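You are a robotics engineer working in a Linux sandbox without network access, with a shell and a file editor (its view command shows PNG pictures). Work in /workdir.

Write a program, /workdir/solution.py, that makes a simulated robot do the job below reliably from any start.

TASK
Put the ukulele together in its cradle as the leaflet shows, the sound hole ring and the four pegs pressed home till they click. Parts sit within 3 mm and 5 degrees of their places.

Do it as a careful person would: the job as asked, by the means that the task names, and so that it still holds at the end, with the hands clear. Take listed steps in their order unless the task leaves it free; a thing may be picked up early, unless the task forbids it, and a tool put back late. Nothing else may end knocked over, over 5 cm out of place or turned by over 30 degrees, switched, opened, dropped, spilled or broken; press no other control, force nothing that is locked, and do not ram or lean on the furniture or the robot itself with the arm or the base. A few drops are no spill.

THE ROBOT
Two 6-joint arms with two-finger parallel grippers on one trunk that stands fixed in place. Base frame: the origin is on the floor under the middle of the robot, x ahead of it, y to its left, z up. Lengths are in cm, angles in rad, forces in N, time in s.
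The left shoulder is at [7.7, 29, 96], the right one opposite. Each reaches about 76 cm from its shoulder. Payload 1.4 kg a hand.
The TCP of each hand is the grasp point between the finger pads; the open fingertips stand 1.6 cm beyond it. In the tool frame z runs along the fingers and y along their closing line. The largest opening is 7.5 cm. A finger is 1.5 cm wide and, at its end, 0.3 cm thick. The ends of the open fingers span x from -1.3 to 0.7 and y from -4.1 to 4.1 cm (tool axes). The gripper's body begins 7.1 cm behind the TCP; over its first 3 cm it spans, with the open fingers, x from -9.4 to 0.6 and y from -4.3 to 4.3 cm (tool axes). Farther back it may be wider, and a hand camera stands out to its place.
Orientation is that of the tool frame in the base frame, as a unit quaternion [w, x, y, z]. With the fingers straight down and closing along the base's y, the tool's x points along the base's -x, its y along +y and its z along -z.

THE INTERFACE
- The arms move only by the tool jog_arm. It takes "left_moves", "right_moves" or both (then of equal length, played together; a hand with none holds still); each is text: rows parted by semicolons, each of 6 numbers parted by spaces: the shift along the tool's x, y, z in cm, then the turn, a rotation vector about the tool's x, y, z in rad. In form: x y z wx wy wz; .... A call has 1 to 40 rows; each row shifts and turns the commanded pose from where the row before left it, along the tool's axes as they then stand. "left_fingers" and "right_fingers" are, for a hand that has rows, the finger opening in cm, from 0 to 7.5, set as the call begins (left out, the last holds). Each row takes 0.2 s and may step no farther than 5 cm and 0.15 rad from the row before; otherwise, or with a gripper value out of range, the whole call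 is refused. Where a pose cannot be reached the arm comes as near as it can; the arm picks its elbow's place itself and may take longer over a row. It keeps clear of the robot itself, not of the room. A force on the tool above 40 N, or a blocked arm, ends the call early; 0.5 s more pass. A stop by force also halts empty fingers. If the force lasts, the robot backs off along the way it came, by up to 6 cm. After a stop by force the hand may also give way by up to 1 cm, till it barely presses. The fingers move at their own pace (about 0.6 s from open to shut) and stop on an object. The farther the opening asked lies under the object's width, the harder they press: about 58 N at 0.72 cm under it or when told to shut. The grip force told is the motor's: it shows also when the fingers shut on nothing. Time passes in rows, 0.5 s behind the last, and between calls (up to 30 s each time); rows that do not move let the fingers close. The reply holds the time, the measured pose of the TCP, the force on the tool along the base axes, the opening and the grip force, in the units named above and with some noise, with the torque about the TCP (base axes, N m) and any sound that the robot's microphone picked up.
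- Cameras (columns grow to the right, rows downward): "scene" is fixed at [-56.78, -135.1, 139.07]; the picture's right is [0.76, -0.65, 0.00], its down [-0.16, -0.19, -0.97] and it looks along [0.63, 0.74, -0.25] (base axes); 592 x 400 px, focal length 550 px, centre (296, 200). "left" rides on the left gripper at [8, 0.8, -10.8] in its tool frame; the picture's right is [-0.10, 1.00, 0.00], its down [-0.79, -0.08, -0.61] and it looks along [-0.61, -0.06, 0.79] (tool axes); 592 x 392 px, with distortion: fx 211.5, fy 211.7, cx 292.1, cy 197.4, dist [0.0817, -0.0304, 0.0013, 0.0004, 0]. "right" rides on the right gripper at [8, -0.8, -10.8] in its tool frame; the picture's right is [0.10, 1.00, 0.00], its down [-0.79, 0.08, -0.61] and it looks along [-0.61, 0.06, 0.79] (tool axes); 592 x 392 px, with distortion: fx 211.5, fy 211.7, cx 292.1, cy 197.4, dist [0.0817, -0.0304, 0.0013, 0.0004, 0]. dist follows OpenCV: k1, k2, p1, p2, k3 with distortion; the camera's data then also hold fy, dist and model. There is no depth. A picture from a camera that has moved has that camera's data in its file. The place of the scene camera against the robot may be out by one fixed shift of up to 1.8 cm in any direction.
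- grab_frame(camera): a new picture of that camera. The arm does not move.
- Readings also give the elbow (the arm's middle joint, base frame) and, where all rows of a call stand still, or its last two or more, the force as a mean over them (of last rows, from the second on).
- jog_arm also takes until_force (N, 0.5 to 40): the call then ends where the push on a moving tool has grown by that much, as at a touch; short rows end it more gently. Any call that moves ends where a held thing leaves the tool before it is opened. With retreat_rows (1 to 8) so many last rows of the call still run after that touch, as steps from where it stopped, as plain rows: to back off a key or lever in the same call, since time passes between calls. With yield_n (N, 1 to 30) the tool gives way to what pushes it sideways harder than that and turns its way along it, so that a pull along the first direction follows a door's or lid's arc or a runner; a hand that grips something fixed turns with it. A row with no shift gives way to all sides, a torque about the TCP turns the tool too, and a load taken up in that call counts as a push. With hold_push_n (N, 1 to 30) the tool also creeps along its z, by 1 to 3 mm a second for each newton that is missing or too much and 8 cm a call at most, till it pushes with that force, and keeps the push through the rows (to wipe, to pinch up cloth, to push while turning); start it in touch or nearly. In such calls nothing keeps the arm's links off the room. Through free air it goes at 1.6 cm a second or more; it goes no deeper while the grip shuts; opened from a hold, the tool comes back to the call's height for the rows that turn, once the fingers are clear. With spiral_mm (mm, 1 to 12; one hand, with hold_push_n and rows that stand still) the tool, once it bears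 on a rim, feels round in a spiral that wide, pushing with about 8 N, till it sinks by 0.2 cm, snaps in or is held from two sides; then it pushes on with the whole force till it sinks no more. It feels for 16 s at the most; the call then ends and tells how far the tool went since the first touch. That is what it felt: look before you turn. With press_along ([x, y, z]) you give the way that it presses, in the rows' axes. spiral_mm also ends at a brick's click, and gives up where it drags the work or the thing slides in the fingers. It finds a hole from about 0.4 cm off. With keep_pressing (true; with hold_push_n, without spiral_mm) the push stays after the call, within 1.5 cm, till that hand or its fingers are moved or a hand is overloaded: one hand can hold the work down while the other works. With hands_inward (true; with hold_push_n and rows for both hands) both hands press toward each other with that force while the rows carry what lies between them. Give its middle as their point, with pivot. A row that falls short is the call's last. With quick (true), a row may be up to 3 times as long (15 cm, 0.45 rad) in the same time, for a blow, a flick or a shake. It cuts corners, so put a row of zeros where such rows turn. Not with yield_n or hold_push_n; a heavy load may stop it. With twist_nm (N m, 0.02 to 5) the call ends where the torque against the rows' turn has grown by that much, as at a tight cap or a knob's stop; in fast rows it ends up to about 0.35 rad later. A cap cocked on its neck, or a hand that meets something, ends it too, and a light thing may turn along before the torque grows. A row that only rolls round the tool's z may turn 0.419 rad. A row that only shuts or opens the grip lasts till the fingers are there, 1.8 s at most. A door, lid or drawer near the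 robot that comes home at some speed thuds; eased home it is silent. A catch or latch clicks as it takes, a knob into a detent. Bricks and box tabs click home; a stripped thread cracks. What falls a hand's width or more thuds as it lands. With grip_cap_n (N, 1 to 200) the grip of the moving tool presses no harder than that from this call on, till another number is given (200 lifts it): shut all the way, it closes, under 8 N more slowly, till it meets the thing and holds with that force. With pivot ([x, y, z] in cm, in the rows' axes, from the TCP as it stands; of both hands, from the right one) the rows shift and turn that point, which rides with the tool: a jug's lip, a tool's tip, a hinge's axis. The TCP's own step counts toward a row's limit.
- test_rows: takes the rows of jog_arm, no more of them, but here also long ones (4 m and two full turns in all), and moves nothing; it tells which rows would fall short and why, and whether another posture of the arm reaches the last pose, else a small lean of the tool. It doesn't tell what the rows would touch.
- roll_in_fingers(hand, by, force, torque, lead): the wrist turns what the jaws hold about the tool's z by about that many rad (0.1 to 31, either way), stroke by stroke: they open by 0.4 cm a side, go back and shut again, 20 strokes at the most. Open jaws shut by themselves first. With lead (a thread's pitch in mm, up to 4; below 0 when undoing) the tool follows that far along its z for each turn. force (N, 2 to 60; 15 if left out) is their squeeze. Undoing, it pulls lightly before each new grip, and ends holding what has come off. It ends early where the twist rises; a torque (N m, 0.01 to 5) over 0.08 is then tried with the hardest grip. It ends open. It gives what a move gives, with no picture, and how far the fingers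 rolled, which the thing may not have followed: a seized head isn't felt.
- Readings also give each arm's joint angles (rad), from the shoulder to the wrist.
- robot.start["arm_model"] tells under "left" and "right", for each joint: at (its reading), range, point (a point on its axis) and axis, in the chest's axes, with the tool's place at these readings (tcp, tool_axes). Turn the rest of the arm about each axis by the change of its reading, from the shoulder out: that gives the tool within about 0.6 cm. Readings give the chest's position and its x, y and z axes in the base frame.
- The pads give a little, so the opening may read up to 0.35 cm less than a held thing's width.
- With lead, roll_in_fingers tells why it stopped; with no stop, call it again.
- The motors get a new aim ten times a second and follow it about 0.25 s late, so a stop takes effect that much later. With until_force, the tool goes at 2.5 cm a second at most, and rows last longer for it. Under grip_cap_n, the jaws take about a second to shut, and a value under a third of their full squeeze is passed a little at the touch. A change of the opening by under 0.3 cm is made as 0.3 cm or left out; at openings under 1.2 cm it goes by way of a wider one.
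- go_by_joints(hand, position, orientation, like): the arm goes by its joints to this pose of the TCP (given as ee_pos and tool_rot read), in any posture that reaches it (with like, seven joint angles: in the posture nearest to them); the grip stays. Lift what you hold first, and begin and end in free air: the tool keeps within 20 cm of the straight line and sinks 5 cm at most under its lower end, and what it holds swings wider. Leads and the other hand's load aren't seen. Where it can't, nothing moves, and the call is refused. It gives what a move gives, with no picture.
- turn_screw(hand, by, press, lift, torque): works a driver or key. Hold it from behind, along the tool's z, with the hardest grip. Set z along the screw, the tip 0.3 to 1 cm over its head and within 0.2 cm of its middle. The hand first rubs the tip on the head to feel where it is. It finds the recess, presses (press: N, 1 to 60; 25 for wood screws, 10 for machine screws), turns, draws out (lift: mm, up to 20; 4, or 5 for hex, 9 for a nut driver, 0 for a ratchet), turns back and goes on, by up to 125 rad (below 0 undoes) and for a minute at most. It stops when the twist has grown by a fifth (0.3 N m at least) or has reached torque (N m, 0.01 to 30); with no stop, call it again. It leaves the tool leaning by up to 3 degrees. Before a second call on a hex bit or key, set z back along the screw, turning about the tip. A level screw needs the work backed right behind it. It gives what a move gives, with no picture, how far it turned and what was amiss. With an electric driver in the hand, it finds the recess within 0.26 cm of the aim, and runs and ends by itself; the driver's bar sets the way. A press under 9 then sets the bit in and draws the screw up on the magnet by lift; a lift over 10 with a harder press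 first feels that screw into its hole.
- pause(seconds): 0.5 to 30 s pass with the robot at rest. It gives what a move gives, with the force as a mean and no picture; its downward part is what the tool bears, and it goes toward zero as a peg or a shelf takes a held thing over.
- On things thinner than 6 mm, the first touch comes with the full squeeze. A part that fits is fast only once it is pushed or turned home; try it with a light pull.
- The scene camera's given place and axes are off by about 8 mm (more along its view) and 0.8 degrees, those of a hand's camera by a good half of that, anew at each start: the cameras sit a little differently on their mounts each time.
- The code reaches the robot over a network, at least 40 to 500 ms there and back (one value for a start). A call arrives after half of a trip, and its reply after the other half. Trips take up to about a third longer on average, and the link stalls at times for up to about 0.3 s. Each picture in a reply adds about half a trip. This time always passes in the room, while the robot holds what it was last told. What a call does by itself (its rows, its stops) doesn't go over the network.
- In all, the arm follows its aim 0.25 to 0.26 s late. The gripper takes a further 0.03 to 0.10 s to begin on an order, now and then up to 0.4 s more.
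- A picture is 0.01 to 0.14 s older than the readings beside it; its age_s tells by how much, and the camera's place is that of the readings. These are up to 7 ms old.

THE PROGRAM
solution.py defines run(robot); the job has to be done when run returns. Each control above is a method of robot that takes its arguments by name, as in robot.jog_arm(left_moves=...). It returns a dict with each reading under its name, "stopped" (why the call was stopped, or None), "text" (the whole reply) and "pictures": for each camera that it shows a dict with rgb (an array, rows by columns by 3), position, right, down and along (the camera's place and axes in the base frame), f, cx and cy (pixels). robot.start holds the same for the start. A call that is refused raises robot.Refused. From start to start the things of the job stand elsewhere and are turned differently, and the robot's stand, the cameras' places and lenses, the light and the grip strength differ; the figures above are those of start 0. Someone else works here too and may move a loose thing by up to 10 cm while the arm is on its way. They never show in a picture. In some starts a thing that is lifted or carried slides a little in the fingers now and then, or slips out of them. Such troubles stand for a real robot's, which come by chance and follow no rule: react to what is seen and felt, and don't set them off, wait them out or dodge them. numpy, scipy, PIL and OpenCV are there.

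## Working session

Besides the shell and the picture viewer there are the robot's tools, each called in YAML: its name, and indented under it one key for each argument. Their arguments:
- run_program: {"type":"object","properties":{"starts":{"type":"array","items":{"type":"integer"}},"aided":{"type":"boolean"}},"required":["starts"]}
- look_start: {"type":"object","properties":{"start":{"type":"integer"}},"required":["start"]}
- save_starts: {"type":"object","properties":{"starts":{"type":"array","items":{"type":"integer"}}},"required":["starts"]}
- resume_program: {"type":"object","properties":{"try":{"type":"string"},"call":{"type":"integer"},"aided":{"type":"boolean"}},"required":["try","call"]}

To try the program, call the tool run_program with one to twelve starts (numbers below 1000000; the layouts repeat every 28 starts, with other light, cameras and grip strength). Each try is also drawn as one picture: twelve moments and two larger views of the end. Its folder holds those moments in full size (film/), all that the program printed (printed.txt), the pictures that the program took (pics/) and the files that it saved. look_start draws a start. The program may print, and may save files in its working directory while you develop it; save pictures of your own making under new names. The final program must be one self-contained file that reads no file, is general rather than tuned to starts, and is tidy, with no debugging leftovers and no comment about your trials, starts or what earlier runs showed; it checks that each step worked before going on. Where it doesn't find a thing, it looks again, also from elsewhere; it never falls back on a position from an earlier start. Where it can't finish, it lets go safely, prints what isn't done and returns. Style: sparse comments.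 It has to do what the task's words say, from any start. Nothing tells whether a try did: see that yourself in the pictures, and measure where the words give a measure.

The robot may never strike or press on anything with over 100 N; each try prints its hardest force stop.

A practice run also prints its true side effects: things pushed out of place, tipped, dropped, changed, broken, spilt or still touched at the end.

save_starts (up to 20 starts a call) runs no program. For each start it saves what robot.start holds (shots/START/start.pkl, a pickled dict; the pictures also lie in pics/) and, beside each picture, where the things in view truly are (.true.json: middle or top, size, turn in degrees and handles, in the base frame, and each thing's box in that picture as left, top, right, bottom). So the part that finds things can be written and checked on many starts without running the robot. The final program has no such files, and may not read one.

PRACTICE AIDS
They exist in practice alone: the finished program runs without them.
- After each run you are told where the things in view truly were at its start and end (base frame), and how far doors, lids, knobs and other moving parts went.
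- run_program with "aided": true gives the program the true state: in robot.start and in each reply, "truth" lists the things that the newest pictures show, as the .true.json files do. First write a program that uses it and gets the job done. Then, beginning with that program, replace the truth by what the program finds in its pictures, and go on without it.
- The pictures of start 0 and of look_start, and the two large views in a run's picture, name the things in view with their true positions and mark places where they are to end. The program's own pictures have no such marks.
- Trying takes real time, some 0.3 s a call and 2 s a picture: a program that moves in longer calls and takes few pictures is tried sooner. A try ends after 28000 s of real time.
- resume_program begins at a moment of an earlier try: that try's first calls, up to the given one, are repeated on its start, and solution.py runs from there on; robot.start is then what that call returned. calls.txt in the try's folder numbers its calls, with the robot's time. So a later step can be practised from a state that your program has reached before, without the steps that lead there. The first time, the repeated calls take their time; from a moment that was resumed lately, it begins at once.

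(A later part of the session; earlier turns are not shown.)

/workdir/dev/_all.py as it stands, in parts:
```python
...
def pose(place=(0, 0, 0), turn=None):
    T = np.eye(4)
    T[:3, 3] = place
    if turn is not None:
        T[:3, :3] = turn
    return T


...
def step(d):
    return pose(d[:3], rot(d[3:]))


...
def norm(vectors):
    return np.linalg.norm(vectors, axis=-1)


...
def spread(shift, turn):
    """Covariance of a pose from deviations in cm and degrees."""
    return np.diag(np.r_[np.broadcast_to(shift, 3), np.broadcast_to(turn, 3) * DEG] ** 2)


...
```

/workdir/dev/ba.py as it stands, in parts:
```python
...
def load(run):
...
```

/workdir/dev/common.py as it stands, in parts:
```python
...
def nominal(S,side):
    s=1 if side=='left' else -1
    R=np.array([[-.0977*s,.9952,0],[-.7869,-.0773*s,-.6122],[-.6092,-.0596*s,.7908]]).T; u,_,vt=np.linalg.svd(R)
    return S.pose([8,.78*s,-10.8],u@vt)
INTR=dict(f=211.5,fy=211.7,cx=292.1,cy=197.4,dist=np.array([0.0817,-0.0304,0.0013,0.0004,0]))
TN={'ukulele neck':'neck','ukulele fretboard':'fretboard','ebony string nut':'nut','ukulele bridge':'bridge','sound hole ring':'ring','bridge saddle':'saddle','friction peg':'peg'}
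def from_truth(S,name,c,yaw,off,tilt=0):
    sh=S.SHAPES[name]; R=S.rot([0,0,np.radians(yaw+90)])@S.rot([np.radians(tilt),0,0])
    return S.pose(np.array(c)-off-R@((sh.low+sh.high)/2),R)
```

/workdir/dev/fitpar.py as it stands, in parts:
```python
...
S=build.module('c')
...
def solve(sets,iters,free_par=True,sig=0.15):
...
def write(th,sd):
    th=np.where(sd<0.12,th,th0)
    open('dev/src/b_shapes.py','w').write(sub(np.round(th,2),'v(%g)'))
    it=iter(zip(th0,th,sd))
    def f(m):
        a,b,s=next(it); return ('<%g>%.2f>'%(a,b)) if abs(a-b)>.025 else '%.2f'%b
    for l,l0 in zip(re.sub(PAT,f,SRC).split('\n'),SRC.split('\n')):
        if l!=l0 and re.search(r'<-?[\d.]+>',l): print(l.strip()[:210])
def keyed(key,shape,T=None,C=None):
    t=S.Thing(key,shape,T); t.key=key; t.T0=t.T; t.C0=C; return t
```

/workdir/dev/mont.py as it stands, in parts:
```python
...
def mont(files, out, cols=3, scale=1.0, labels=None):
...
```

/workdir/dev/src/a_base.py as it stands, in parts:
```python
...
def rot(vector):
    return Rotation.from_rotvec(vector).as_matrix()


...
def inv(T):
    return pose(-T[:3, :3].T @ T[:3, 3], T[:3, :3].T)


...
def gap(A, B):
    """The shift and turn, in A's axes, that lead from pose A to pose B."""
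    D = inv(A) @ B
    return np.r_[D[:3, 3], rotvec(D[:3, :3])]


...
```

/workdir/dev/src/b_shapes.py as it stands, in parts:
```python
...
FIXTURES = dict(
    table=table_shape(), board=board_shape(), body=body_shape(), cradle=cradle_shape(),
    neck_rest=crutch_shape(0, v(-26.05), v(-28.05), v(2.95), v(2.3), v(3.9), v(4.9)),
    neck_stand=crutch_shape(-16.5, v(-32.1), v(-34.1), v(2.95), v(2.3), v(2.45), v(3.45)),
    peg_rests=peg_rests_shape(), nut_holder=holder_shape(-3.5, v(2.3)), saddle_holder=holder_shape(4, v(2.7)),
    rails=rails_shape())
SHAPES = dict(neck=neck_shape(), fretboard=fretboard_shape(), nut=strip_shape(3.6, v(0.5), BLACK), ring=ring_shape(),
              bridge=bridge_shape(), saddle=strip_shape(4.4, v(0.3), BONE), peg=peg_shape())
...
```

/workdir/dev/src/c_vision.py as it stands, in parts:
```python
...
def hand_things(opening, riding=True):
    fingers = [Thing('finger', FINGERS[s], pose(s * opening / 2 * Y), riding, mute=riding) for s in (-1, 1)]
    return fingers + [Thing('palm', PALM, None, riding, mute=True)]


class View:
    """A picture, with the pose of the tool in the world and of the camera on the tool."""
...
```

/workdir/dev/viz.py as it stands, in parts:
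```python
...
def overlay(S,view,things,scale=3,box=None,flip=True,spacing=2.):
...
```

```bash
cd /workdir/dev; cat xlib.py common.py build.py viz.py mont.py fitpar.py run_fing.py
```

```text
import numpy as np, pickle, cv2
from scipy.spatial.transform import Rotation as Rot
np.set_printoptions(precision=2,suppress=True,linewidth=150)
def quatR(q): return Rot.from_quat([q[1],q[2],q[3],q[0]]).as_matrix()
def rv(v): return Rot.from_rotvec(v).as_matrix()
def logR(R): return Rot.from_matrix(R).as_rotvec()
DOWN=np.diag([-1.,1,-1])
def ori(yaw=0,pitch=0,roll=0):
    # pitch>0: fingers point forward
    return rv([0,0,np.radians(yaw)])@rv([0,-np.radians(pitch),0])@rv([np.radians(roll),0,0])@DOWN
class Arm:
    def __init__(s,robot,side):
        s.r=robot; s.side=side; s.last=robot.start
        s.p=np.array(robot.start[side+'_ee_pos']); s.R=quatR(robot.start[side+'_tool_rot']); s.log=[]
    def meas(s): return np.array(s.last[s.side+'_ee_pos']),quatR(s.last[s.side+'_tool_rot'])
    def goto(s,p,R=None,step=3.,fingers=None,tail=0,**kw):
        p=np.array(p,float); R=s.R if R is None else R
        w=logR(s.R.T@R); n=int(max(1,np.ceil(np.linalg.norm(p-s.p)/step),np.ceil(np.linalg.norm(w)/0.12)))
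        rows=[];Rc=s.R
        for i in range(n):
            d=Rc.T@(p-s.p)/n; rows.append(' '.join('%.5f'%v for v in [*d,*(w/n)])); Rc=Rc@rv(w/n)
        rows+=['0 0 0 0 0 0']*tail
        if fingers is not None: kw[s.side+'_fingers']=fingers
        for i in range(0,len(rows),40):
            s.last=s.r.jog_arm(**{s.side+'_moves':';'.join(rows[i:i+40])},**kw)
            if s.last['stopped']: print('STOP',s.last['stopped']); s.p,s.R=s.meas(); return s.last
        s.p,s.R=p,R
        return s.last
    def show(s,t=''):
        p,R=s.meas(); l=s.last
        print(t,'cmd',s.p,'err',p-s.p,np.degrees(logR(R@s.R.T)),'F',l[s.side+'_contact_force'],'open',l[s.side+'_opening'],l[s.side+'_finger_force'],'q',l[s.side+'_joint angles'])
    def snap(s,name,cam=None):
        r=s.r.grab_frame(camera=cam or s.side); pic=r['pictures'][cam or s.side]
        pickle.dump(dict(pic=pic,truth=r.get('truth'),last={k:v for k,v in s.last.items() if k not in('pictures','truth')},side=s.side),open(name+'.pkl','wb'))
        cv2.imwrite(name+'.png',pic['rgb'][::-1,::-1,::-1] if (cam or s.side)!='scene' else pic['rgb'][:,:,::-1])
        return pic

UP,FORE,FOFF,W12,TOOL=26.4,25.22,0.2401,7.39,np.array([4.4,0,16.64])
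LIM=np.array([[-2.583,3.019],[-1.535,2.059],[0.035,3.054],[-1.535,1.535],[0.035,3.106],[-2.059,2.059]])
def fk(side,q):
    sg=-1 if side=='left' else 1
    Rz=rv([0,0,sg*q[0]]); a=q[1];b=q[1]+q[2]-FOFF;c=q[1]+q[2]+q[3]
    d=lambda t:np.array([np.sin(t),0,np.cos(t)])
    w=np.array([6,-30*sg,96])+Rz@(np.array([2.,0,0])+UP*d(a)+FORE*d(b)+W12*d(c))
    R=Rz@rv([0,c,0])@rv([sg*(q[4]-np.pi/2),0,0])@rv([0,0,sg*q[5]])
    return w+R@TOOL,R
def ik(side,p,R):
    sg=-1 if side=='left' else 1
    w=p-R@TOOL-np.array([6,-30*sg,96]); az=np.arctan2(w[1],w[0])
    M=rv([0,0,-az])@R
    c=np.arctan2(M[0,2],M[2,2])
    if c<-np.pi/2: c+=2*np.pi
    e=np.arcsin(np.clip(-M[1,2],-1,1)); roll=np.arctan2(M[1,0],M[1,1])
    r=np.hypot(w[0],w[1])-2-W12*np.sin(c); z=w[2]-W12*np.cos(c); D=np.hypot(r,z)
    k=np.arccos(np.clip((D*D-UP*UP-FORE*FORE)/(2*UP*FORE),-1,1))
    a=np.arctan2(r,z)-np.arctan2(FORE*np.sin(k),UP+FORE*np.cos(k))
    q=np.array([sg*az,a,k+FOFF,c-a-k-FOFF,np.pi/2+sg*e,sg*roll])
    return q,UP+FORE-D,min((q-LIM[:,0]).min(),(LIM[:,1]-q).min())

def jmove(A,p,R,tail=2,speed=1.,**kw):
    q0=ik(A.side,A.p,A.R)[0]; q1,m,l=ik(A.side,np.array(p,float),R)
    if m<0.3 or l<0.02: print('UNREACHABLE',p,m,l,q1); return None
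    n=1
    while True:
        P=[fk(A.side,q0+(q1-q0)*i/n) for i in range(n+1)]
        if all(np.linalg.norm(a[0]-b[0])<3*speed and np.linalg.norm(logR(a[1].T@b[1]))<0.12*speed for a,b in zip(P,P[1:])): break
        n+=1
    rows=[' '.join('%.5f'%v for v in [*(a[1].T@(b[0]-a[0])),*logR(a[1].T@b[1])]) for a,b in zip(P,P[1:])]+['0 0 0 0 0 0']*tail
    for i in range(0,len(rows),40):
        A.last=A.r.jog_arm(**{A.side+'_moves':';'.join(rows[i:i+40])},**kw)
        if A.last['stopped'] or 'reach' in A.last['text']: print('STOP',A.last['text']); A.p,A.R=A.meas(); return A.last
    A.p,A.R=np.array(p,float),R
    return A.last
def view(A,name,tgt,yaw,pitch,dist,ang=15,roll=0):
    R=ori(yaw,pitch,roll); a=np.radians(ang)
    cam=np.array(tgt)-dist*(R@[-np.sin(a),0,np.cos(a)]); p=cam-R@[8,0,-10.8]
    if jmove(A,p,R) is not None: A.show(name); A.snap(name)
import sys; sys.path.insert(0,'/workdir/dev')
import build,pickle,numpy as np,time,glob,os,re,json,cv2
from viz import *; from mont import *
from scipy.spatial.transform import Rotation as Rot
np.set_printoptions(precision=2,suppress=True,linewidth=170)
def quatR(q): return Rot.from_quat([q[1],q[2],q[3],q[0]]).as_matrix()
def nominal(S,side):
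    s=1 if side=='left' else -1
    R=np.array([[-.0977*s,.9952,0],[-.7869,-.0773*s,-.6122],[-.6092,-.0596*s,.7908]]).T; u,_,vt=np.linalg.svd(R)
    return S.pose([8,.78*s,-10.8],u@vt)
INTR=dict(f=211.5,fy=211.7,cx=292.1,cy=197.4,dist=np.array([0.0817,-0.0304,0.0013,0.0004,0]))
TN={'ukulele neck':'neck','ukulele fretboard':'fretboard','ebony string nut':'nut','ukulele bridge':'bridge','sound hole ring':'ring','bridge saddle':'saddle','friction peg':'peg'}
def from_truth(S,name,c,yaw,off,tilt=0):
    sh=S.SHAPES[name]; R=S.rot([0,0,np.radians(yaw+90)])@S.rot([np.radians(tilt),0,0])
    return S.pose(np.array(c)-off-R@((sh.low+sh.high)/2),R)
import re,glob,sys,types
def source(upto=None,strip=True):
    fs=[f for f in sorted(glob.glob('/workdir/dev/src/*.py')) if upto is None or f.split('/')[-1][0]<=upto]
    s='\n\n'.join(open(f).read() for f in fs)
    return re.sub(r'\bv\((-?[\d.]+)\)',r'\1',s) if strip else s
def module(upto=None):
    m=types.ModuleType('S'); s=source(upto); open('/workdir/dev/_all.py','w').write(s); exec(compile(s,'/workdir/dev/_all.py','exec'),m.__dict__); return m
if __name__=='__main__':
    s=source()
    if len(sys.argv)>1: s+='\n\n'+'\n'.join(open(f).read() for f in sys.argv[1:])
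    open('/workdir/solution.py','w').write(s); compile(s,'s','exec')
import numpy as np, cv2
def overlay(S,view,things,scale=3,box=None,flip=True,spacing=2.):
    line=view.outline(things,spacing); im=cv2.resize(view.rgb.astype(np.uint8),None,fx=scale,fy=scale,interpolation=cv2.INTER_CUBIC)[:,:,::-1].copy()
    if len(line['u']):
        place,st=view.matches(line,3); ok=((abs(place)<1.2)&(st>.12)).any(1)
        for p,o in zip((view.pixels(line['u'])+.5)*scale-.5,ok): cv2.circle(im,(int(p[0]*16),int(p[1]*16)),14,(0,255,0) if o else (255,0,255),-1,cv2.LINE_AA,4)
    if flip: im=im[::-1,::-1]
    if box: im=im[int(box[1]*scale):int(box[3]*scale),int(box[0]*scale):int(box[2]*scale)]
    return im.copy()
import sys, cv2, numpy as np
def mont(files, out, cols=3, scale=1.0, labels=None):
    ims=[cv2.imread(f) if isinstance(f,str) else f for f in files]
    ims=[cv2.resize(i,None,fx=scale,fy=scale,interpolation=cv2.INTER_CUBIC if scale>1 else cv2.INTER_AREA) for i in ims]
    h=max(i.shape[0] for i in ims); w=max(i.shape[1] for i in ims)
    rows=(len(ims)+cols-1)//cols
    M=np.zeros((rows*h,cols*w,3),np.uint8)
    for k,i in enumerate(ims):
        r,c=divmod(k,cols); M[r*h:r*h+i.shape[0],c*w:c*w+i.shape[1]]=i
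        l=labels[k] if labels else str(k)
        cv2.putText(M,l,(c*w+4,r*h+16),cv2.FONT_HERSHEY_SIMPLEX,0.5,(0,255,255),1)
    cv2.imwrite(out,M)
if __name__=='__main__':
    mont(sys.argv[4:],sys.argv[1],int(sys.argv[2]),float(sys.argv[3]),[f.split('/')[-1][:-4] for f in sys.argv[4:]])
def crop(f,x0,y0,x1,y1,s): return cv2.resize(cv2.imread(f)[y0:y1,x0:x1],None,fx=s,fy=s,interpolation=cv2.INTER_CUBIC)
from common import *
from ba import load
import types
S=build.module('c')
SRC=open('dev/src/b_shapes.py').read(); BASE=open('dev/src/a_base.py').read()
PAT=r'\bv\((-?[\d.]+)\)'; th0=np.array([float(x) for x in re.findall(PAT,SRC)])
def sub(th,f): it=iter(th); return re.sub(PAT,lambda m:f%next(it),SRC)
def shapes(th):
    g={}; exec(BASE+'\n'+sub(th,'%.6f'),g); return {**g['FIXTURES'],**g['SHAPES'],'f-1':g['FINGERS'][-1],'f1':g['FINGERS'][1]}
def solve(sets,iters,free_par=True,sig=0.15):
    # sets: list of (view,things,freelist); things have .key,.T0,.C0; views have .T0,.C0
    th=th0.copy(); sh=shapes(th); D=[]
    for i in range(len(th)):
        t=th.copy(); t[i]+=1e-3; s2=shapes(t); D.append({k:(s2[k].edges[:,:2]-sh[k].edges[:,:2])/1e-3 for k in sh if np.abs(s2[k].edges[:,:2]-sh[k].edges[:,:2]).max()>1e-7})
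    bodies=[]
    for v,things,free in sets:
        for b in free:
            if not any(b is o for o in bodies): bodies.append(b)
    n=len(th)+6*len(bodies); col={id(b):len(th)+6*i for i,b in enumerate(bodies)}
    for reach in iters:
        sh=shapes(th); L=[]
        for v,things,free in sets:
            for t in things:
                if getattr(t,'key',None): t.shape=sh[t.key]
            line=v.outline(things,2.); place,st=v.matches(line,reach); J=np.zeros((len(place),n)); Jp=v.slopes(things,line,line['point'],free)
            for i,b in enumerate(free): J[:,col[id(b)]:col[id(b)]+6]=Jp[:,6*i:6*i+6]
            g=np.c_[line['across'],-(line['across']*line['u']).sum(1)]*v.f[0]/line['point'][:,2:]
            for k,t in enumerate(things):
                m=line['owner']==k
                if not m.any(): continue
                gl=g[m]@v.frame(t)[:3,:3]; e=line['edge'][m]; s=line['share'][m][:,None]
                for i,d in enumerate(D):
                    if t.key in d: J[m,i]=(gl*(d[t.key][e,0]*(1-s)+d[t.key][e,1]*s)).sum(1)
            L.append((J.astype(np.float32),place,st,line['trust']))
        J,place,st,tr=[np.concatenate(x) for x in zip(*L)]
        P=np.zeros((n,n)); off=np.zeros(n); P[:len(th),:len(th)]=np.eye(len(th))/(sig if free_par else 1e-4)**2; off[:len(th)]=th-th0
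        for b in bodies: c=col[id(b)]; P[c:c+6,c:c+6]=np.linalg.inv(b.C0); off[c:c+6]=S.gap(b.T0,b.T)
        d=np.zeros(n)
        for width in np.geomspace(reach/2,max(reach/6,.7),5):
            r=place-(J@d)[:,None]; w=st*np.exp(-.5*(r/width)**2); w*=tr[:,None]/(w.sum(1,keepdims=True)+.25)/(1+width**2/2)
            H=((J.T*w.sum(1).astype(np.float32))@J).astype(float)+P; d=np.linalg.solve(H,J.T@(w*place).sum(1)-P@off)
        th+=d[:len(th)]
        for b in bodies: c=col[id(b)]; b.T=b.T@S.step(d[c:c+6])
        print(reach,len(place),'met',((np.abs(r)<1)&(st>.12)).any(1).mean().round(3),'rms',np.sqrt((w*r*r).sum()/w.sum()).round(3))
    sh=shapes(th)
    for v,things,free in sets:
        for t in things:
            if getattr(t,'key',None): t.shape=sh[t.key]
    return th,np.sqrt(np.diag(np.linalg.inv(H)))[:len(th)]
def write(th,sd):
    th=np.where(sd<0.12,th,th0)
    open('dev/src/b_shapes.py','w').write(sub(np.round(th,2),'v(%g)'))
    it=iter(zip(th0,th,sd))
    def f(m):
        a,b,s=next(it); return ('<%g>%.2f>'%(a,b)) if abs(a-b)>.025 else '%.2f'%b
    for l,l0 in zip(re.sub(PAT,f,SRC).split('\n'),SRC.split('\n')):
        if l!=l0 and re.search(r'<-?[\d.]+>',l): print(l.strip()[:210])
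def keyed(key,shape,T=None,C=None):
    t=S.Thing(key,shape,T); t.key=key; t.T0=t.T; t.C0=C; return t
from fitpar import *
sets=[]
def add(pic,side,op):
    v=S.View(pic,nominal(S,side),np.eye(4)); v.T0=v.T; v.C0=v.cov=S.spread(.3,.25)
    th=S.hand_things(op,False)
    for t,k in zip(th,('f-1','f1',None)): t.key=k
    v.fit(th,[v],(14,8,4)); return v,th,[v]
for d in sorted(glob.glob('shots/*')):
    s=pickle.load(open(d+'/start.pkl','rb'))
    for side in('left','right'): sets.append(add(s['pictures'][side],side,7.5))
n0=len(sets)
for r in sorted(glob.glob('runs/01[123]*')):
    V=load(r)
    for n,v in V.items(): sets.append(add(dict(INTR,rgb=v['rgb']),v['side'],v['last'][v['side']+'_opening']))
if len(sys.argv)>1:
    th,sd=solve(sets,(4,3,2,2),sig=0.2); write(th,sd*0)
G=np.array([S.gap(S.pose(v.T0[:3,3]),S.pose(v.T[:3,3],v.T[:3,:3]@v.T0[:3,:3].T)) for v,_,_ in sets]); G[:,3:]/=S.DEG
print(G[:n0].mean(0),G[:n0].std(0),np.abs(G).max(0))
tip=np.array([S.apply(v.T0@S.inv(v.T),[0,0,1])-[0,0,1] for v,_,_ in sets]); print(tip[:n0].mean(0)); print(tip[n0:].reshape(-1,12))
mont([overlay(S,v,t,2,(120,40,480,250)) for v,t,_ in [sets[i] for i in(0,n0,n0+2,n0+3)]],'dev/m.png',2)
```

```bash
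cd /workdir; cat dev/ba.py; ls runs runs/008_start181 runs/009_start27; python -c "
import pickle
V=pickle.load(open('dev/views.pkl','rb')); print(type(V), list(V)[:50]); 
k=list(V)[0]; print(V[k].keys() if isinstance(V[k],dict) else V[k])
s=pickle.load(open('shots/181/start.pkl','rb')); print(s.keys())
p=pickle.load(open('runs/008_start181/n0.pkl','rb')); print(p['truth'])
"
```

```text
import sys; sys.path.insert(0,'/workdir/dev')
from xlib import *
import glob,os
from scipy.optimize import least_squares
from scipy.sparse import lil_matrix
def load(run):
    V={}
    for f in sorted(glob.glob(run+'/*.pkl')):
        n=os.path.basename(f)[:-4]
        if n=='ba': continue
        d=pickle.load(open(f,'rb')); p=d['pic']
        R=np.array([p['right'],p['down'],p['along']]).T; u,_,vt=np.linalg.svd(R)
        V[n]=dict(rgb=p['rgb'],R0=u@vt,t0=np.array(p['position']),last=d['last'],side=d['side'])
    return V
K=np.array([[211.5,0,292.1],[0,211.7,197.4],[0,0,1]]); D=np.array([0.0817,-0.0304,0.0013,0.0004,0])
def norm(px): return cv2.undistortPointsIter(np.array(px,float).reshape(-1,1,2),K,D,None,None,(3,40,1e-9)).reshape(-1,2)
def tri(Rs,ts,xs):
    A=np.zeros((3,3));b=np.zeros(3)
    for R,t,x in zip(Rs,ts,xs):
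        d=R@[x[0],x[1],1]; d/=np.linalg.norm(d); M=np.eye(3)-np.outer(d,d); A+=M; b+=M@t
    return np.linalg.solve(A+1e-9*np.eye(3),b)
if __name__=='__main__':
    run=sys.argv[1]; V=load(run); N=list(V)
    st=np.array([v['rgb'].astype(float).mean(2) for v in V.values()]); gm=(np.percentile(st,85,axis=0)<95).astype(np.uint8); gm[:150]=0
    gm=cv2.morphologyEx(gm,cv2.MORPH_CLOSE,np.ones((15,15),np.uint8)); gm[300:,150:450]=1; gm=cv2.dilate(gm,np.ones((13,13),np.uint8))
    sift=cv2.SIFT_create(contrastThreshold=0.012,enable_precise_upscale=True); F={}
    for n in N:
        k,d=sift.detectAndCompute(cv2.cvtColor(V[n]['rgb'],cv2.COLOR_RGB2GRAY),(1-gm)*255); F[n]=(norm([a.pt for a in k]),np.sqrt(d/d.sum(1,keepdims=True)))
    bf=cv2.BFMatcher(); M=[]
    for i,a in enumerate(N):
        for j,b in enumerate(N[:i]):
            m=[x for x,y in bf.knnMatch(F[a][1],F[b][1],k=2) if x.distance<0.72*y.distance]
            if len(m)<12: continue
            xa=F[a][0][[x.queryIdx for x in m]]; xb=F[b][0][[x.trainIdx for x in m]]
            E,inl=cv2.findEssentialMat(xa,xb,np.eye(3),cv2.RANSAC,0.999,0.8/211)
            if inl is None or inl.sum()<12: continue
            M+=[(i,j,*p,*q) for p,q,o in zip(xa,xb,inl.ravel()) if o]
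    M=np.array(M); I=M[:,0].astype(int);J=M[:,1].astype(int); xa=np.c_[M[:,2:4],np.ones(len(M))]; xb=np.c_[M[:,4:6],np.ones(len(M))]
    print(len(M),np.bincount(np.r_[I,J]))
    R0=np.array([V[n]['R0'] for n in N]); t0=np.array([V[n]['t0'] for n in N])
    def poses(x): x=x.reshape(-1,6); return R0@rv(x[:,:3]),t0+x[:,3:]
    def res(x,s):
        R,t=poses(x); a=np.einsum('nij,nj->ni',R[I],xa); b=np.einsum('nij,nj->ni',R[J],xb); T=t[I]-t[J]
        e=np.einsum('ni,ni->n',a,np.cross(T,b)); la=np.einsum('nji,nj->ni',R[I],np.cross(T,b)); lb=np.einsum('nji,nj->ni',R[J],np.cross(T,a))
        r=211*e/np.sqrt((la[:,:2]**2).sum(1)+(lb[:,:2]**2).sum(1)+1e-12)
        r=np.sign(r)*np.sqrt(np.log1p((r/s)**2))*s/0.3
        x=x.reshape(-1,6); return np.r_[r,(x[:,:3]/0.06).ravel(),(x[:,3:]/0.8).ravel()]
    x=np.zeros(6*len(N))
    for s in(8,3,1,0.4): x=least_squares(res,x,args=(s,),max_nfev=25).x
    print('med',np.median(np.abs(res(x,50)[:len(M)]))*0.3)
    R,t=poses(x)
    for i,n in enumerate(N): V[n]['R']=R[i];V[n]['t']=t[i]; print(n,np.degrees(logR(R[i]@R0[i].T)),t[i]-t0[i])
    pickle.dump(V,open(run+'/ba.pkl','wb'))
runs:
002_start1
004_start13
005_start13
006_start41
008_start181
009_start27
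010_start27
011_start10
011_start4
011_start7

runs/008_start181:
b0.pkl
b0.png
b1.pkl
b1.png
b2.pkl
b2.png
b3.pkl
b3.png
b4.pkl
b4.png
b5.pkl
b5.png
b6.pkl
b6.png
ba.pkl
calls.txt
f0.pkl
f0.png
f1.pkl
f1.png
f2.pkl
f2.png
film
film.png
g0.pkl
g0.png
g1.pkl
g1.png
g2.pkl
g2.png
l0.pkl
l0.png
l2.pkl
l2.png
l3.pkl
l3.png
n0.pkl
n0.png
n1.pkl
n1.png
n2.pkl
n2.png
pics
printed.txt
r0.pkl
r0.png
solution.py

runs/009_start27:
ba.pkl
c0.pkl
c0.png
c1.pkl
c1.png
c2.pkl
c2.png
calls.txt
film
film.png
k0.pkl
k0.png
k1.pkl
k1.png
k2.pkl
k2.png
k3.pkl
k3.png
k4.pkl
k4.png
k5.pkl
k5.png
k6.pkl
k6.png
k7.pkl
k7.png
p0.pkl
p0.png
p1.pkl
p1.png
p2.pkl
p2.png
p3.pkl
p3.png
p4.pkl
p4.png
pics
printed.txt
solution.py
<class 'dict'> ['b0', 'b1', 'b2', 'b3', 'b4', 'b5', 'b6', 'c0', 'c2', 'f0', 'k0', 'k1', 'k2', 'k3', 'k4', 'k5', 'k6', 'k7', 'n0', 'n1', 'n2', 'p0', 'p1', 'p2', 'p3', 'r0']
dict_keys(['rgb', 'R0', 't0', 'last', 'side', 'off', 'R', 't'])
dict_keys(['stopped', 'text', 'time_s', 'left_ee_pos', 'left_tool_rot', 'left_contact_force', 'left_wrist_torque', 'left_opening', 'left_finger_force', 'left_joint angles', 'left_elbow', 'right_ee_pos', 'right_tool_rot', 'right_contact_force', 'right_wrist_torque', 'right_opening', 'right_finger_force', 'right_joint angles', 'right_elbow', 'chest position', 'chest axes', 'pictures', 'arm_model'])
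None
```

View /workdir/start0/pics/000_scene.png

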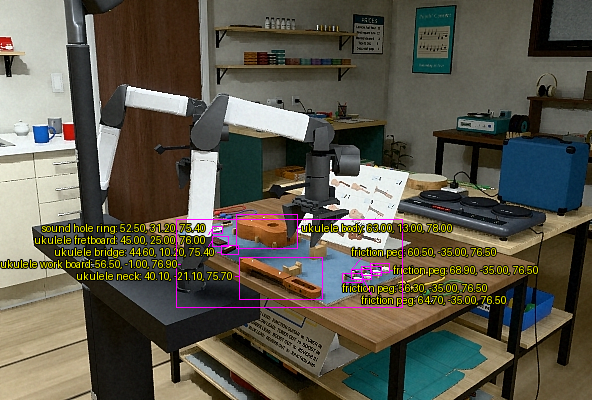

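```bash
cd /workdir; python dev/mont.py dev/m.png 3 1 runs/008_start181/{b0,b2,b3,b4,b6,n0,n1,n2,r0,f0,f1,f2}.png; python dev/mont.py dev/m2.png 3 1 runs/009_start27/{k0,k2,k4,k6,p0,p2,p4,c0,c2}.png runs/008_start181/{g0,g1,g2}.png; cat shots/181/pics/*left.true.json | head -60
```

```text
{"time_s": 0.0, "things": [{"name": "ukulele neck", "centre": [40.6, -7.2, 76.2], "size": [31.5, 4.6, 4.7], "yaw": -27.0, "tilt": 5, "foot_top_z": [72.6, 79.9], "box": [89, 62, 154, 221]}, {"name": "ukulele fretboard", "centre": [30.0, 35.0, 76.0], "size": [21.0, 4.6, 0.6], "yaw": -90.0, "tilt": 0, "foot_top_z": [75.7, 76.2], "box": [303, 38, 481, 95]}, {"name": "ebony string nut", "centre": [44.5, 43.5, 76.2], "size": [0.5, 3.6, 1.1], "yaw": -90.0, "tilt": 0, "foot_top_z": [75.7, 76.8], "box": [415, 153, 426, 174]}, {"name": "ukulele bridge", "centre": [26.7, 18.5, 75.4], "size": [2.2, 6.8, 1.0], "yaw": 11.0, "tilt": 0, "foot_top_z": [74.9, 75.8], "box": [230, 37, 284, 74]}, {"name": "bridge saddle", "centre": [49.8, 41.2, 75.4], "size": [0.3, 4.4, 1.1], "yaw": 61.0, "tilt": 0, "foot_top_z": [74.9, 76.0], "box": [390, 176, 407, 194]}, {"name": "sound hole ring", "centre": [37.7, 41.2, 75.4], "size": [5.6, 5.6, 1.1], "yaw": 74.0, "tilt": 0, "foot_top_z": [74.9, 76.0], "box": [396, 104, 438, 142]}, {"name": "friction peg", "centre": [41.3, -25.0, 76.5], "size": [1.9, 1.1, 7.3], "yaw": 0.0, "tilt": 90, "foot_top_z": [75.9, 77.0], "box": [26, 167, 65, 177]}, {"name": "friction peg", "centre": [45.5, -25.0, 76.5], "size": [1.9, 1.1, 7.3], "yaw": 0.0, "tilt": 90, "foot_top_z": [75.9, 77.0], "box": [43, 185, 82, 194]}, {"name": "friction peg", "centre": [49.7, -25.0, 76.5], "size": [1.9, 1.1, 7.3], "yaw": 0.0, "tilt": 90, "foot_top_z": [75.9, 77.0], "box": [60, 200, 96, 209]}, {"name": "friction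 peg", "centre": [53.9, -25.0, 76.5], "size": [1.9, 1.1, 7.3], "yaw": 0.0, "tilt": 90, "foot_top_z": [75.9, 77.0], "box": [76, 214, 110, 223]}, {"name": "ukulele body", "centre": [48.0, 23.0, 78.0], "size": [24.0, 16.0, 6.2], "yaw": -90.0, "tilt": 0, "foot_top_z": [74.9, 81.1], "box": [239, 143, 368, 229]}, {"name": "ukulele work board", "centre": [41.5, 9.0, 76.9], "size": [80.0, 32.0, 5.8], "yaw": -90.0, "tilt": 0, "foot_top_z": [74.0, 79.8], "box": [-39, 11, 516, 225]}, {"name": "green patch plug", "centre": [50.5, -43.6, 74.7], "size": [1.4, 1.4, 7.0], "yaw": -90.0, "tilt": 90, "foot_top_z": [74.0, 75.4], "box": [0, 193, 29, 217]}, {"name": "yellow patch plug", "centre": [50.5, -39.4, 74.7], "size": [1.4, 1.4, 7.0], "yaw": -90.0, "tilt": 90, "foot_top_z": [74.0, 75.4], "box": [16, 192, 45, 216]}, {"name": "green patch plug", "centre": [50.5, -47.8, 74.7], "size": [1.4, 1.4, 7.0], "yaw": -90.0, "tilt": 90, "foot_top_z": [74.0, 75.4], "box": [-14, 194, 15, 218]}, {"name": "yellow patch plug", "centre": [50.5, -35.2, 74.7], "size": [1.4, 1.4, 7.0], "yaw": -90.0, "tilt": 90, "foot_top_z": [74.0, 75.4], "box": [32, 191, 60, 216]}]}
```

View /workdir/dev/m.png

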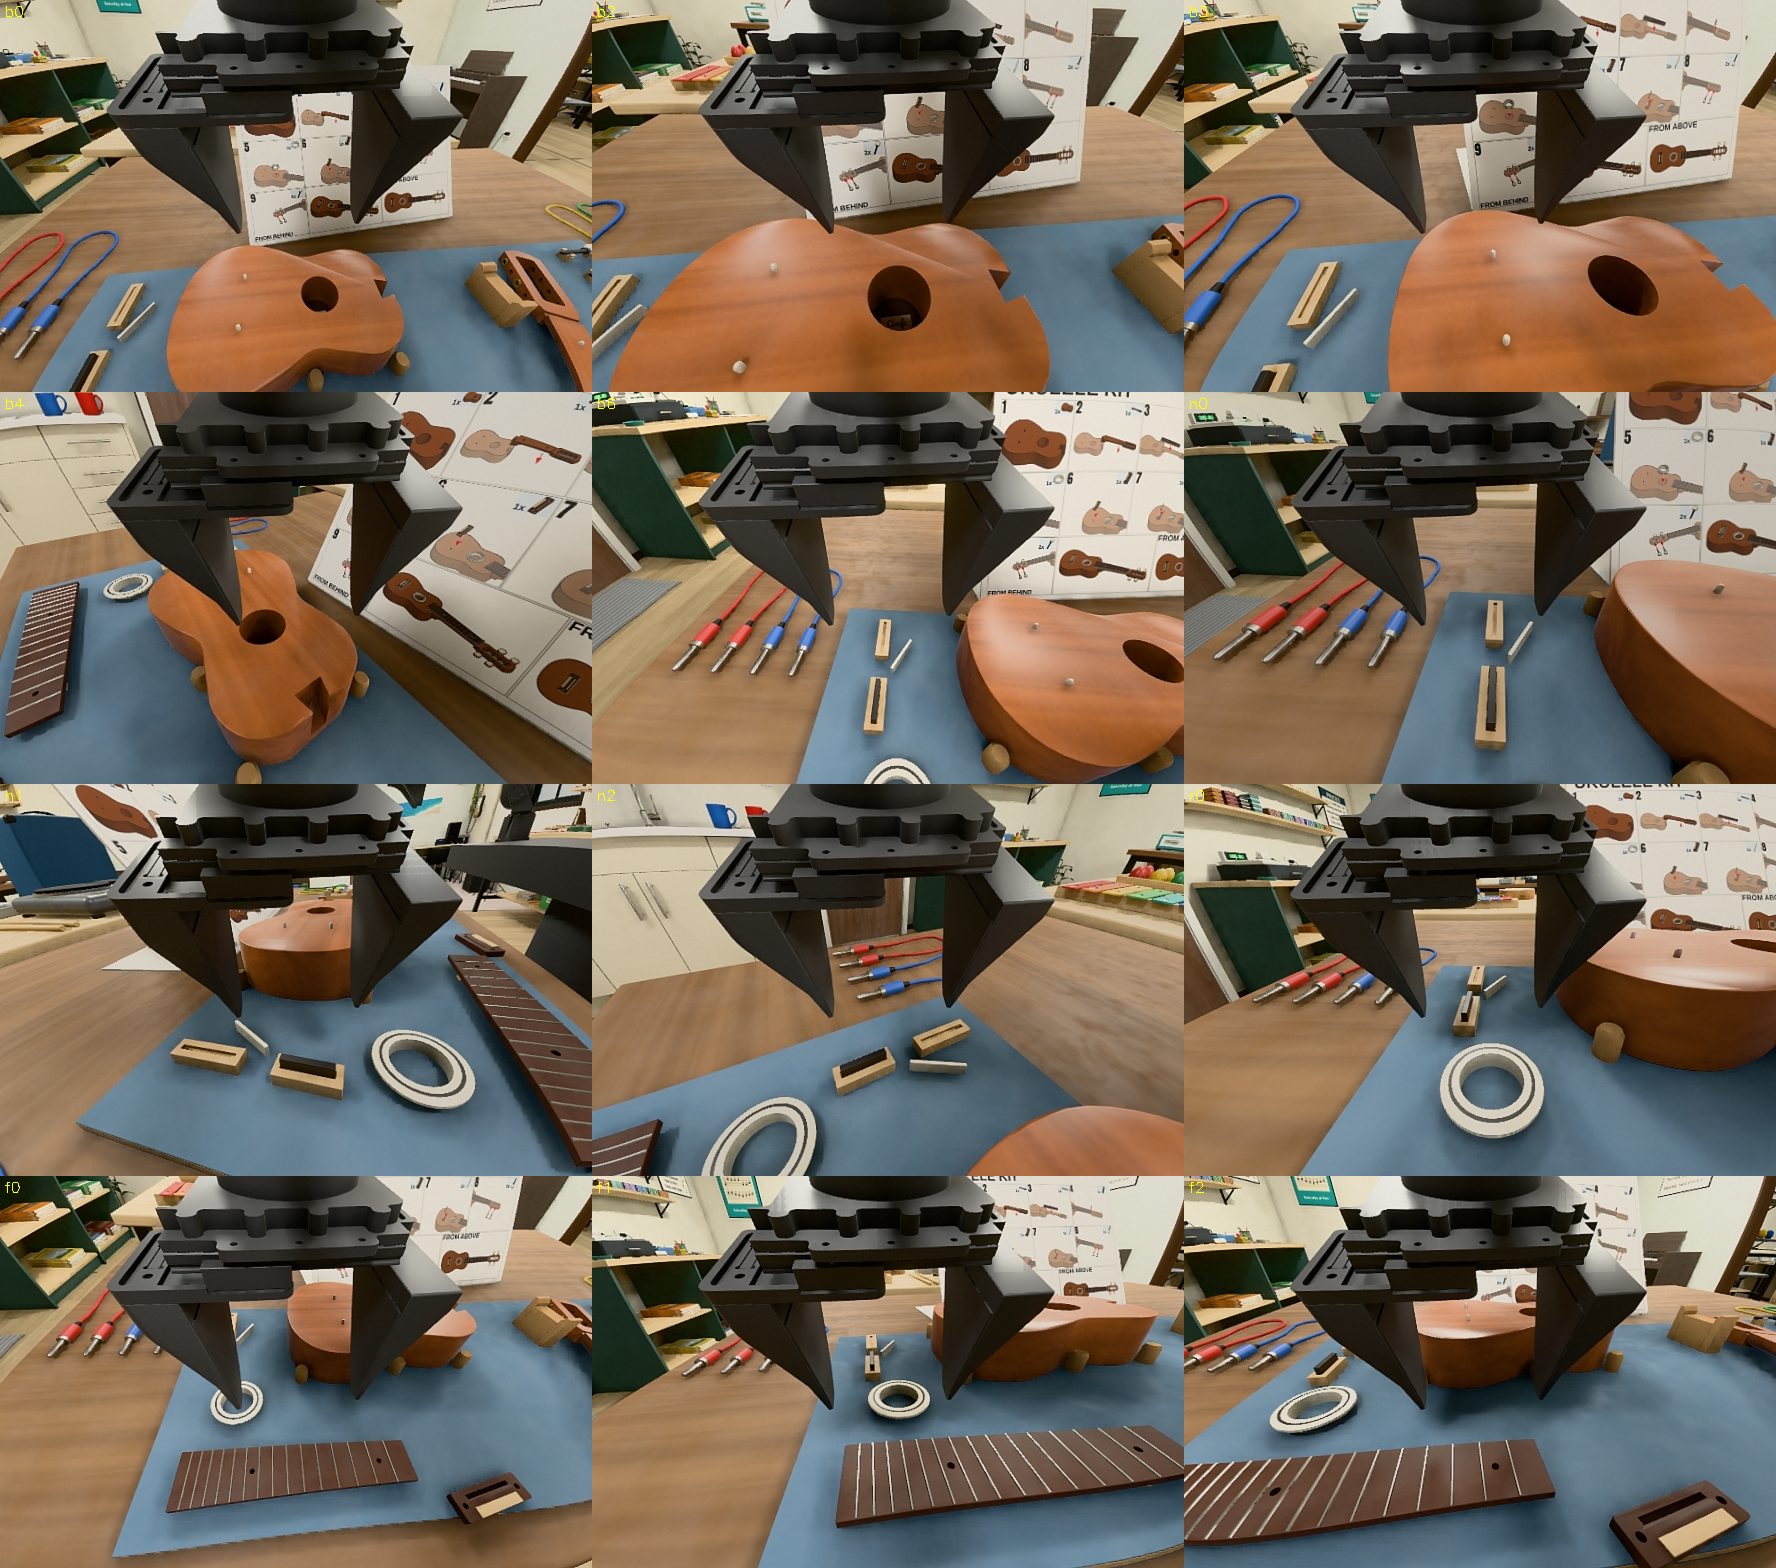

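View /workdir/dev/m2.png

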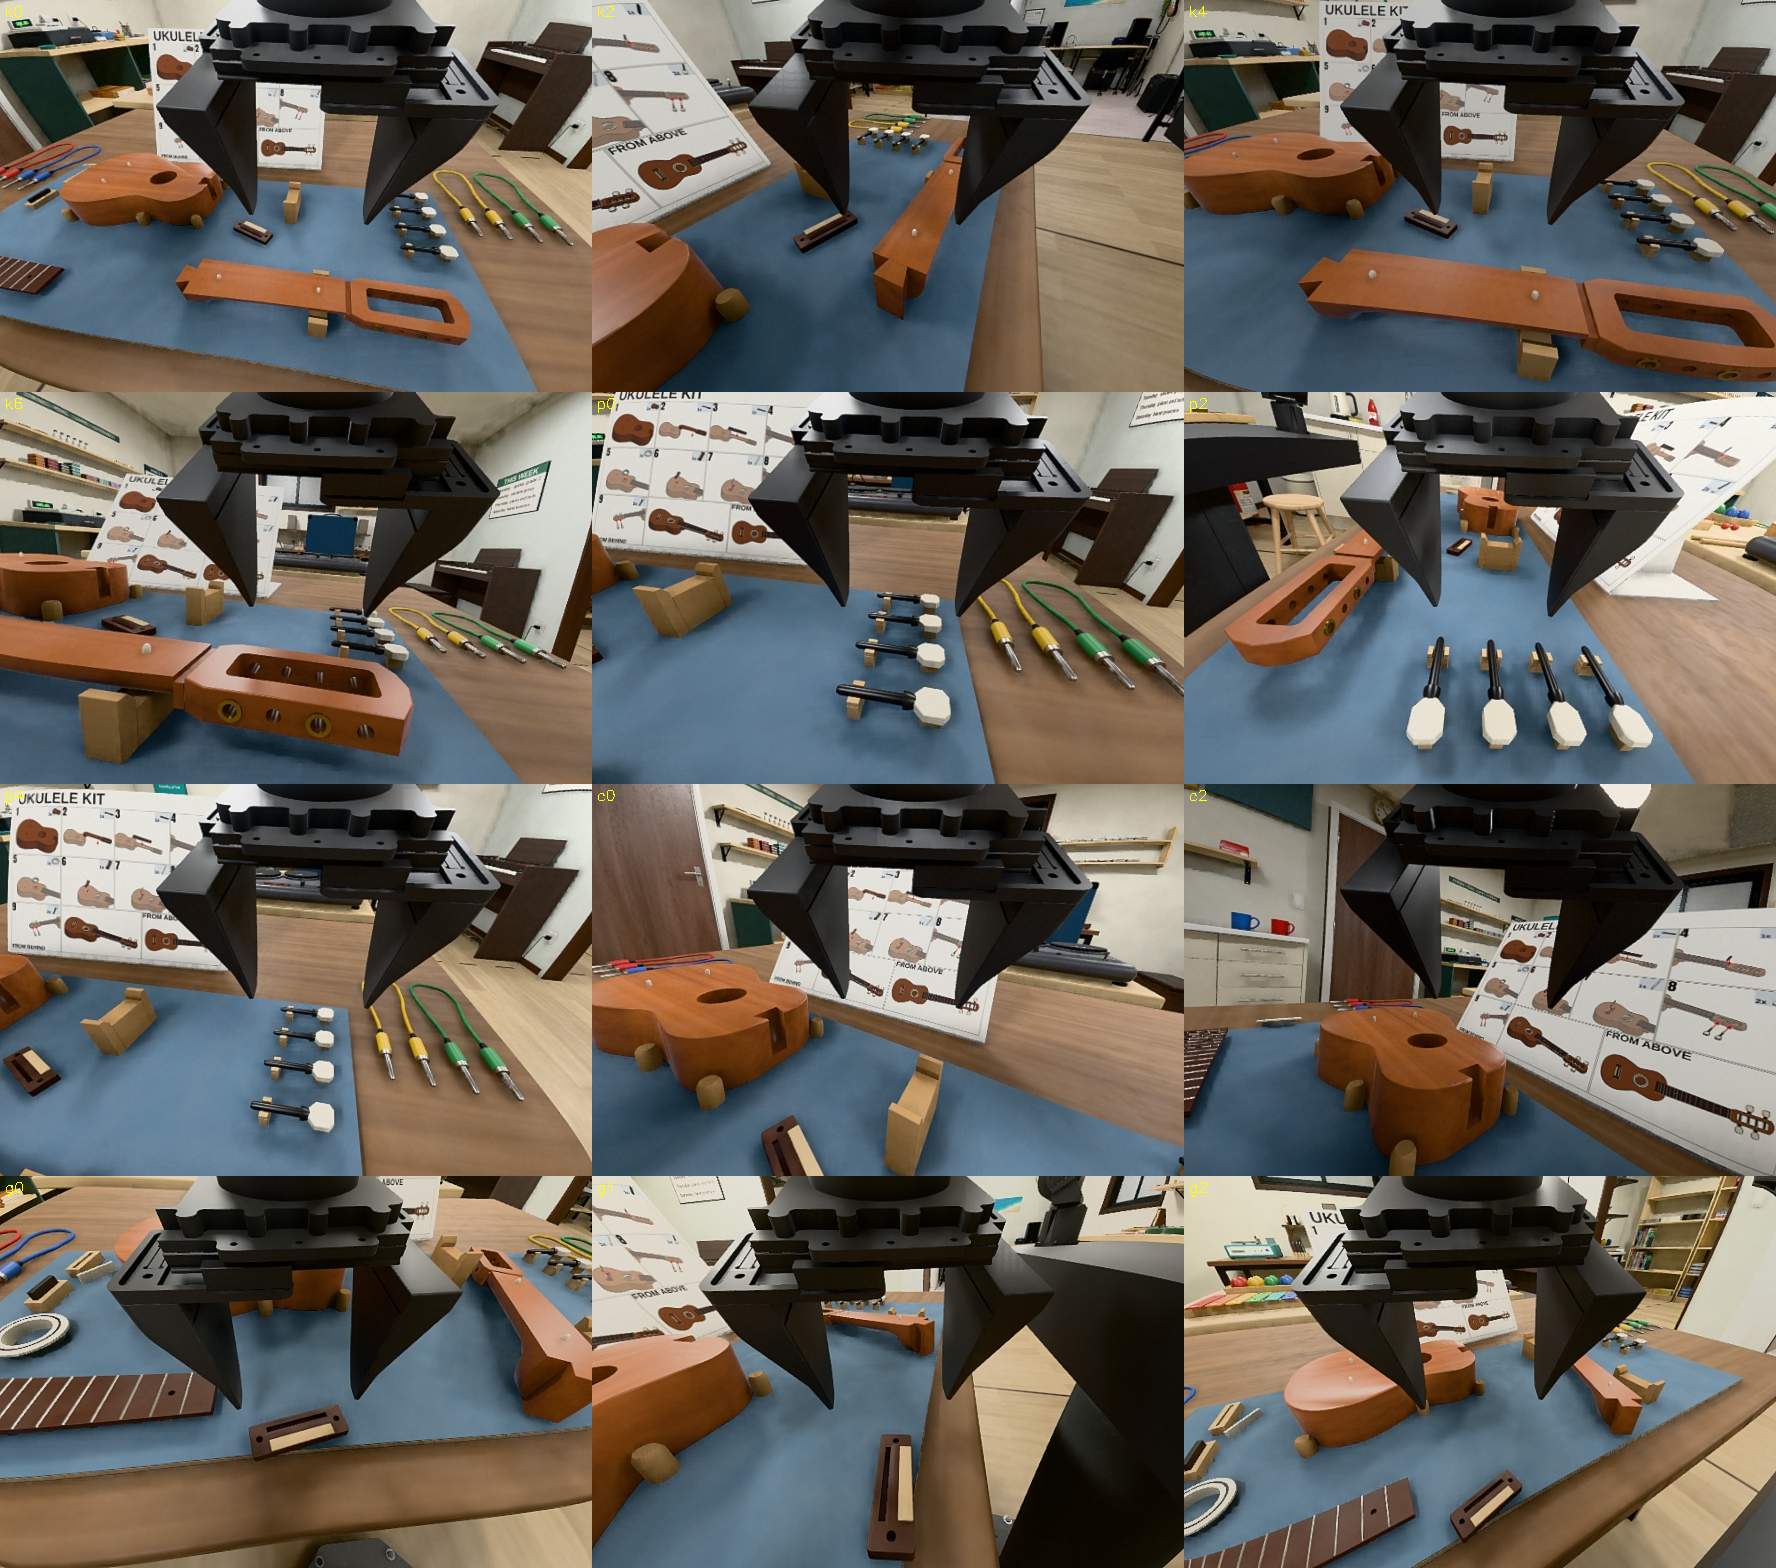

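```bash
cd /workdir; cat > dev/run_parts.py <<'E'
from fitpar import *
VP=pickle.load(open('dev/views.pkl','rb'))
sets=[];names=[]
def truth(start):
    T={}
    for f in glob.glob(f'shots/{start}/pics/*.true.json'):
        for t in json.load(open(f))['things']: T[(t['name'],tuple(t['centre']))]=t
    return list(T.values())
PARTS={}
for run,start,off,side in(('runs/008_start181',181,(48,23,74.9),'left'),('runs/009_start27',27,(58,13,74.9),'right')):
    B=pickle.load(open(run+'/ba.pkl','rb')); off=np.array(off)
    good=[n for n in B if n in VP and n not in('b1','b5','n2')]
    Ms=[S.pose(VP[n]['t'],VP[n]['R'])@S.inv(S.pose(B[n]['t'],B[n]['R'])) for n in good]
    things=[keyed(k,s) for k,s in S.FIXTURES.items()]; parts=[]
    for t in truth(start):
        if t['name'] in TN:
            k=TN[t['name']]
            if k=='peg': T=S.pose([t['centre'][0]-off[0],-44.4,1.6],S.rot([0,0,np.pi/2])); C=S.spread(.03,.3)
            else:
                T=from_truth(S,k,t['centre'],t['yaw'],off,t['tilt']); C=S.spread(.06,.6) if k!='neck' else S.spread(.1,1)
                if k=='neck' and t['tilt']>1: T=from_truth(S,k,t['centre'],t['yaw'],off,t['tilt']); C=S.spread(.5,3)
            parts.append(keyed(k,S.SHAPES[k],T,C)); print(start,k,t['centre']-off,t['yaw'],t['tilt'])
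    things+=parts; PARTS[start]=parts
    # mount
    est=[]
    for n in list(B)[:8]:
        v=S.View(dict(INTR,rgb=B[n]['rgb']),nominal(S,side),np.eye(4)); v.cov=S.spread(.3,.25); v.fit(S.hand_things(7.5,False),[v],(14,8,4,2)); est.append(S.gap(nominal(S,side),v.T))
    mount=nominal(S,side)@S.step(np.median(est,0))
    for n in B:
        if n[0]=='l' or n in('b1',): continue
        if n in good: C=S.pose(VP[n]['t'],VP[n]['R'])
        else:
            i=np.argmin([np.linalg.norm(B[n]['t']-B[g]['t']) for g in good]); C=Ms[i]@S.pose(B[n]['t'],B[n]['R'])
        v=S.View(dict(INTR,rgb=B[n]['rgb']),C@S.inv(mount),mount); th=things+S.hand_things(7.5)
        for t in th:
            if not hasattr(t,'key'): t.key=None
        v.cov=S.spread(.7,2); r=v.fit(th,[v],(16,10,6,3))
        sc=sum(a*b for a,b in r.values())/sum(b for a,b in r.values()); print(n,round(sc,2),end='; ')
        v.T0=v.T; v.C0=S.spread(1,3); sets.append((v,th,[v]+parts)); names.append(n)
if __name__=='__main__':
    th,sd=solve(sets,(6,5,4,3,3,2),sig=0.2)
    if len(sys.argv)>1: write(th,sd)
    for s in PARTS:
        for p in PARTS[s]: g=S.gap(p.T0,p.T); print(s,p.key,g[:3],g[3:]/S.DEG)
    os.makedirs('dev/ov',exist_ok=True)
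    for n,(v,t,_) in zip(names,sets): cv2.imwrite(f'dev/ov/{n}.png',overlay(S,v,t,3))
    pickle.dump({n:(v.T,v.mount) for n,(v,_,_) in zip(names,sets)},open('dev/views2.pkl','wb'))
E
cp dev/src/b_shapes.py dev/b_shapes_0.bak; time python dev/run_parts.py
```

```text
181 neck [ -7.4 -30.2   1.3] -27.0 5
181 fretboard [-18.   12.    1.1] -90.0 0
181 nut [-3.5 20.5  1.3] -90.0 0
181 bridge [-21.3  -4.5   0.5] 11.0 0
181 saddle [ 1.8 18.2  0.5] 61.0 0
181 ring [-10.3  18.2   0.5] 74.0 0
181 peg [ -6.7 -48.    1.6] 0.0 90
181 peg [ -2.5 -48.    1.6] 0.0 90
181 peg [  1.7 -48.    1.6] 0.0 90
181 peg [  5.9 -48.    1.6] 0.0 90
b0 0.84; b2 0.89; b3 0.93; b4 0.79; b5 0.44; b6 0.82; f0 0.86; f1 0.89; f2 0.84; g0 0.7; g1 0.19; g2 0.86; n0 0.86; n1 0.85; n2 0.92; r0 0.86; 27 neck [-16.5 -32.2   2.3] -90.0 0
27 fretboard [-18.   12.    1.1] -90.0 0
27 nut [-3.5 20.5  1.3] -90.0 0
27 bridge [ -6.  -21.2   0.5] 159.0 0
27 ring [-10.3  27.2   0.2] 129.0 17
27 peg [ -6.7 -48.    1.6] 0.0 90
27 peg [ -2.5 -48.    1.6] 0.0 90
27 peg [  1.7 -48.    1.6] 0.0 90
27 peg [  5.9 -48.    1.6] 0.0 90
c0 0.76; c1 0.8; c2 0.72; k0 0.87; k1 0.78; k2 0.81; k3 0.77; k4 0.83; k5 0.8; k6 0.78; k7 0.87; p0 0.83; p1 0.81; p2 0.85; p3 0.88; p4 0.88; 6 48497 met 0.796 rms 0.608
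5 46636 met 0.807 rms 0.539
4 47894 met 0.81 rms 0.48
3 49391 met 0.816 rms 0.477
3 50364 met 0.813 rms 0.475
2 50414 met 0.819 rms 0.455
181 neck [-0.18 -0.03 -0.08] [-0.33 -1.36  0.21]
181 fretboard [-0.03  0.03 -0.07] [ 0.02 -0.02  0.1 ]
181 nut [-0.   -0.04 -0.02] [0.3  0.07 0.18]
181 bridge [-0.05  0.03 -0.01] [ 1.49 -0.29  0.4 ]
181 saddle [-0.04  0.02  0.04] [-0.64 -0.36 -0.2 ]
181 ring [0.01 0.04 0.07] [ 0.09 -0.28  0.03]
181 peg [ 0.    0.   -0.01] [-0.   -0.03  0.02]
181 peg [ 0.    0.01 -0.02] [-0.01 -0.09 -0.01]
181 peg [ 0.    0.01 -0.02] [-0.02 -0.02  0.04]
181 peg [ 0.    0.   -0.02] [-0.02  0.01  0.05]
27 neck [0.03 0.03 0.01] [-0.09  0.06 -0.04]
27 fretboard [ 0.    0.06 -0.05] [ 0.04  0.03 -0.07]
27 nut [ 0.02 -0.02 -0.08] [0.   0.17 0.07]
27 bridge [ 0.02  0.04 -0.02] [0.6  0.02 0.14]
27 ring [-0.01  0.01  0.06] [-0.57 -1.34  0.  ]
27 peg [ 0.03 -0.    0.01] [-0.02 -0.16 -0.04]
27 peg [ 0.02 -0.   -0.03] [-0.04  0.16  0.06]
27 peg [ 0.01 -0.01 -0.04] [ 0.    0.28 -0.01]
27 peg [ 0.02 -0.01 -0.02] [-0.04  0.18 -0.07]
real	0m30.245s
user	0m47.462s
sys	0m1.914s
```

```bash
cd /workdir; python -c "
import sys; sys.path.insert(0,'dev')
from mont import *
c=lambda n,x0,y0,x1,y1: cv2.imread(f'dev/ov/{n}.png')[y0*3:y1*3,x0*3:x1*3]
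mont([c('k4',0,130,592,392),c('k6',0,130,592,392)],'dev/m.png',1)
mont([c('b4',0,130,592,392),c('n1',0,130,592,392)],'dev/m2.png',1)
"
```

```text
(no output)
```

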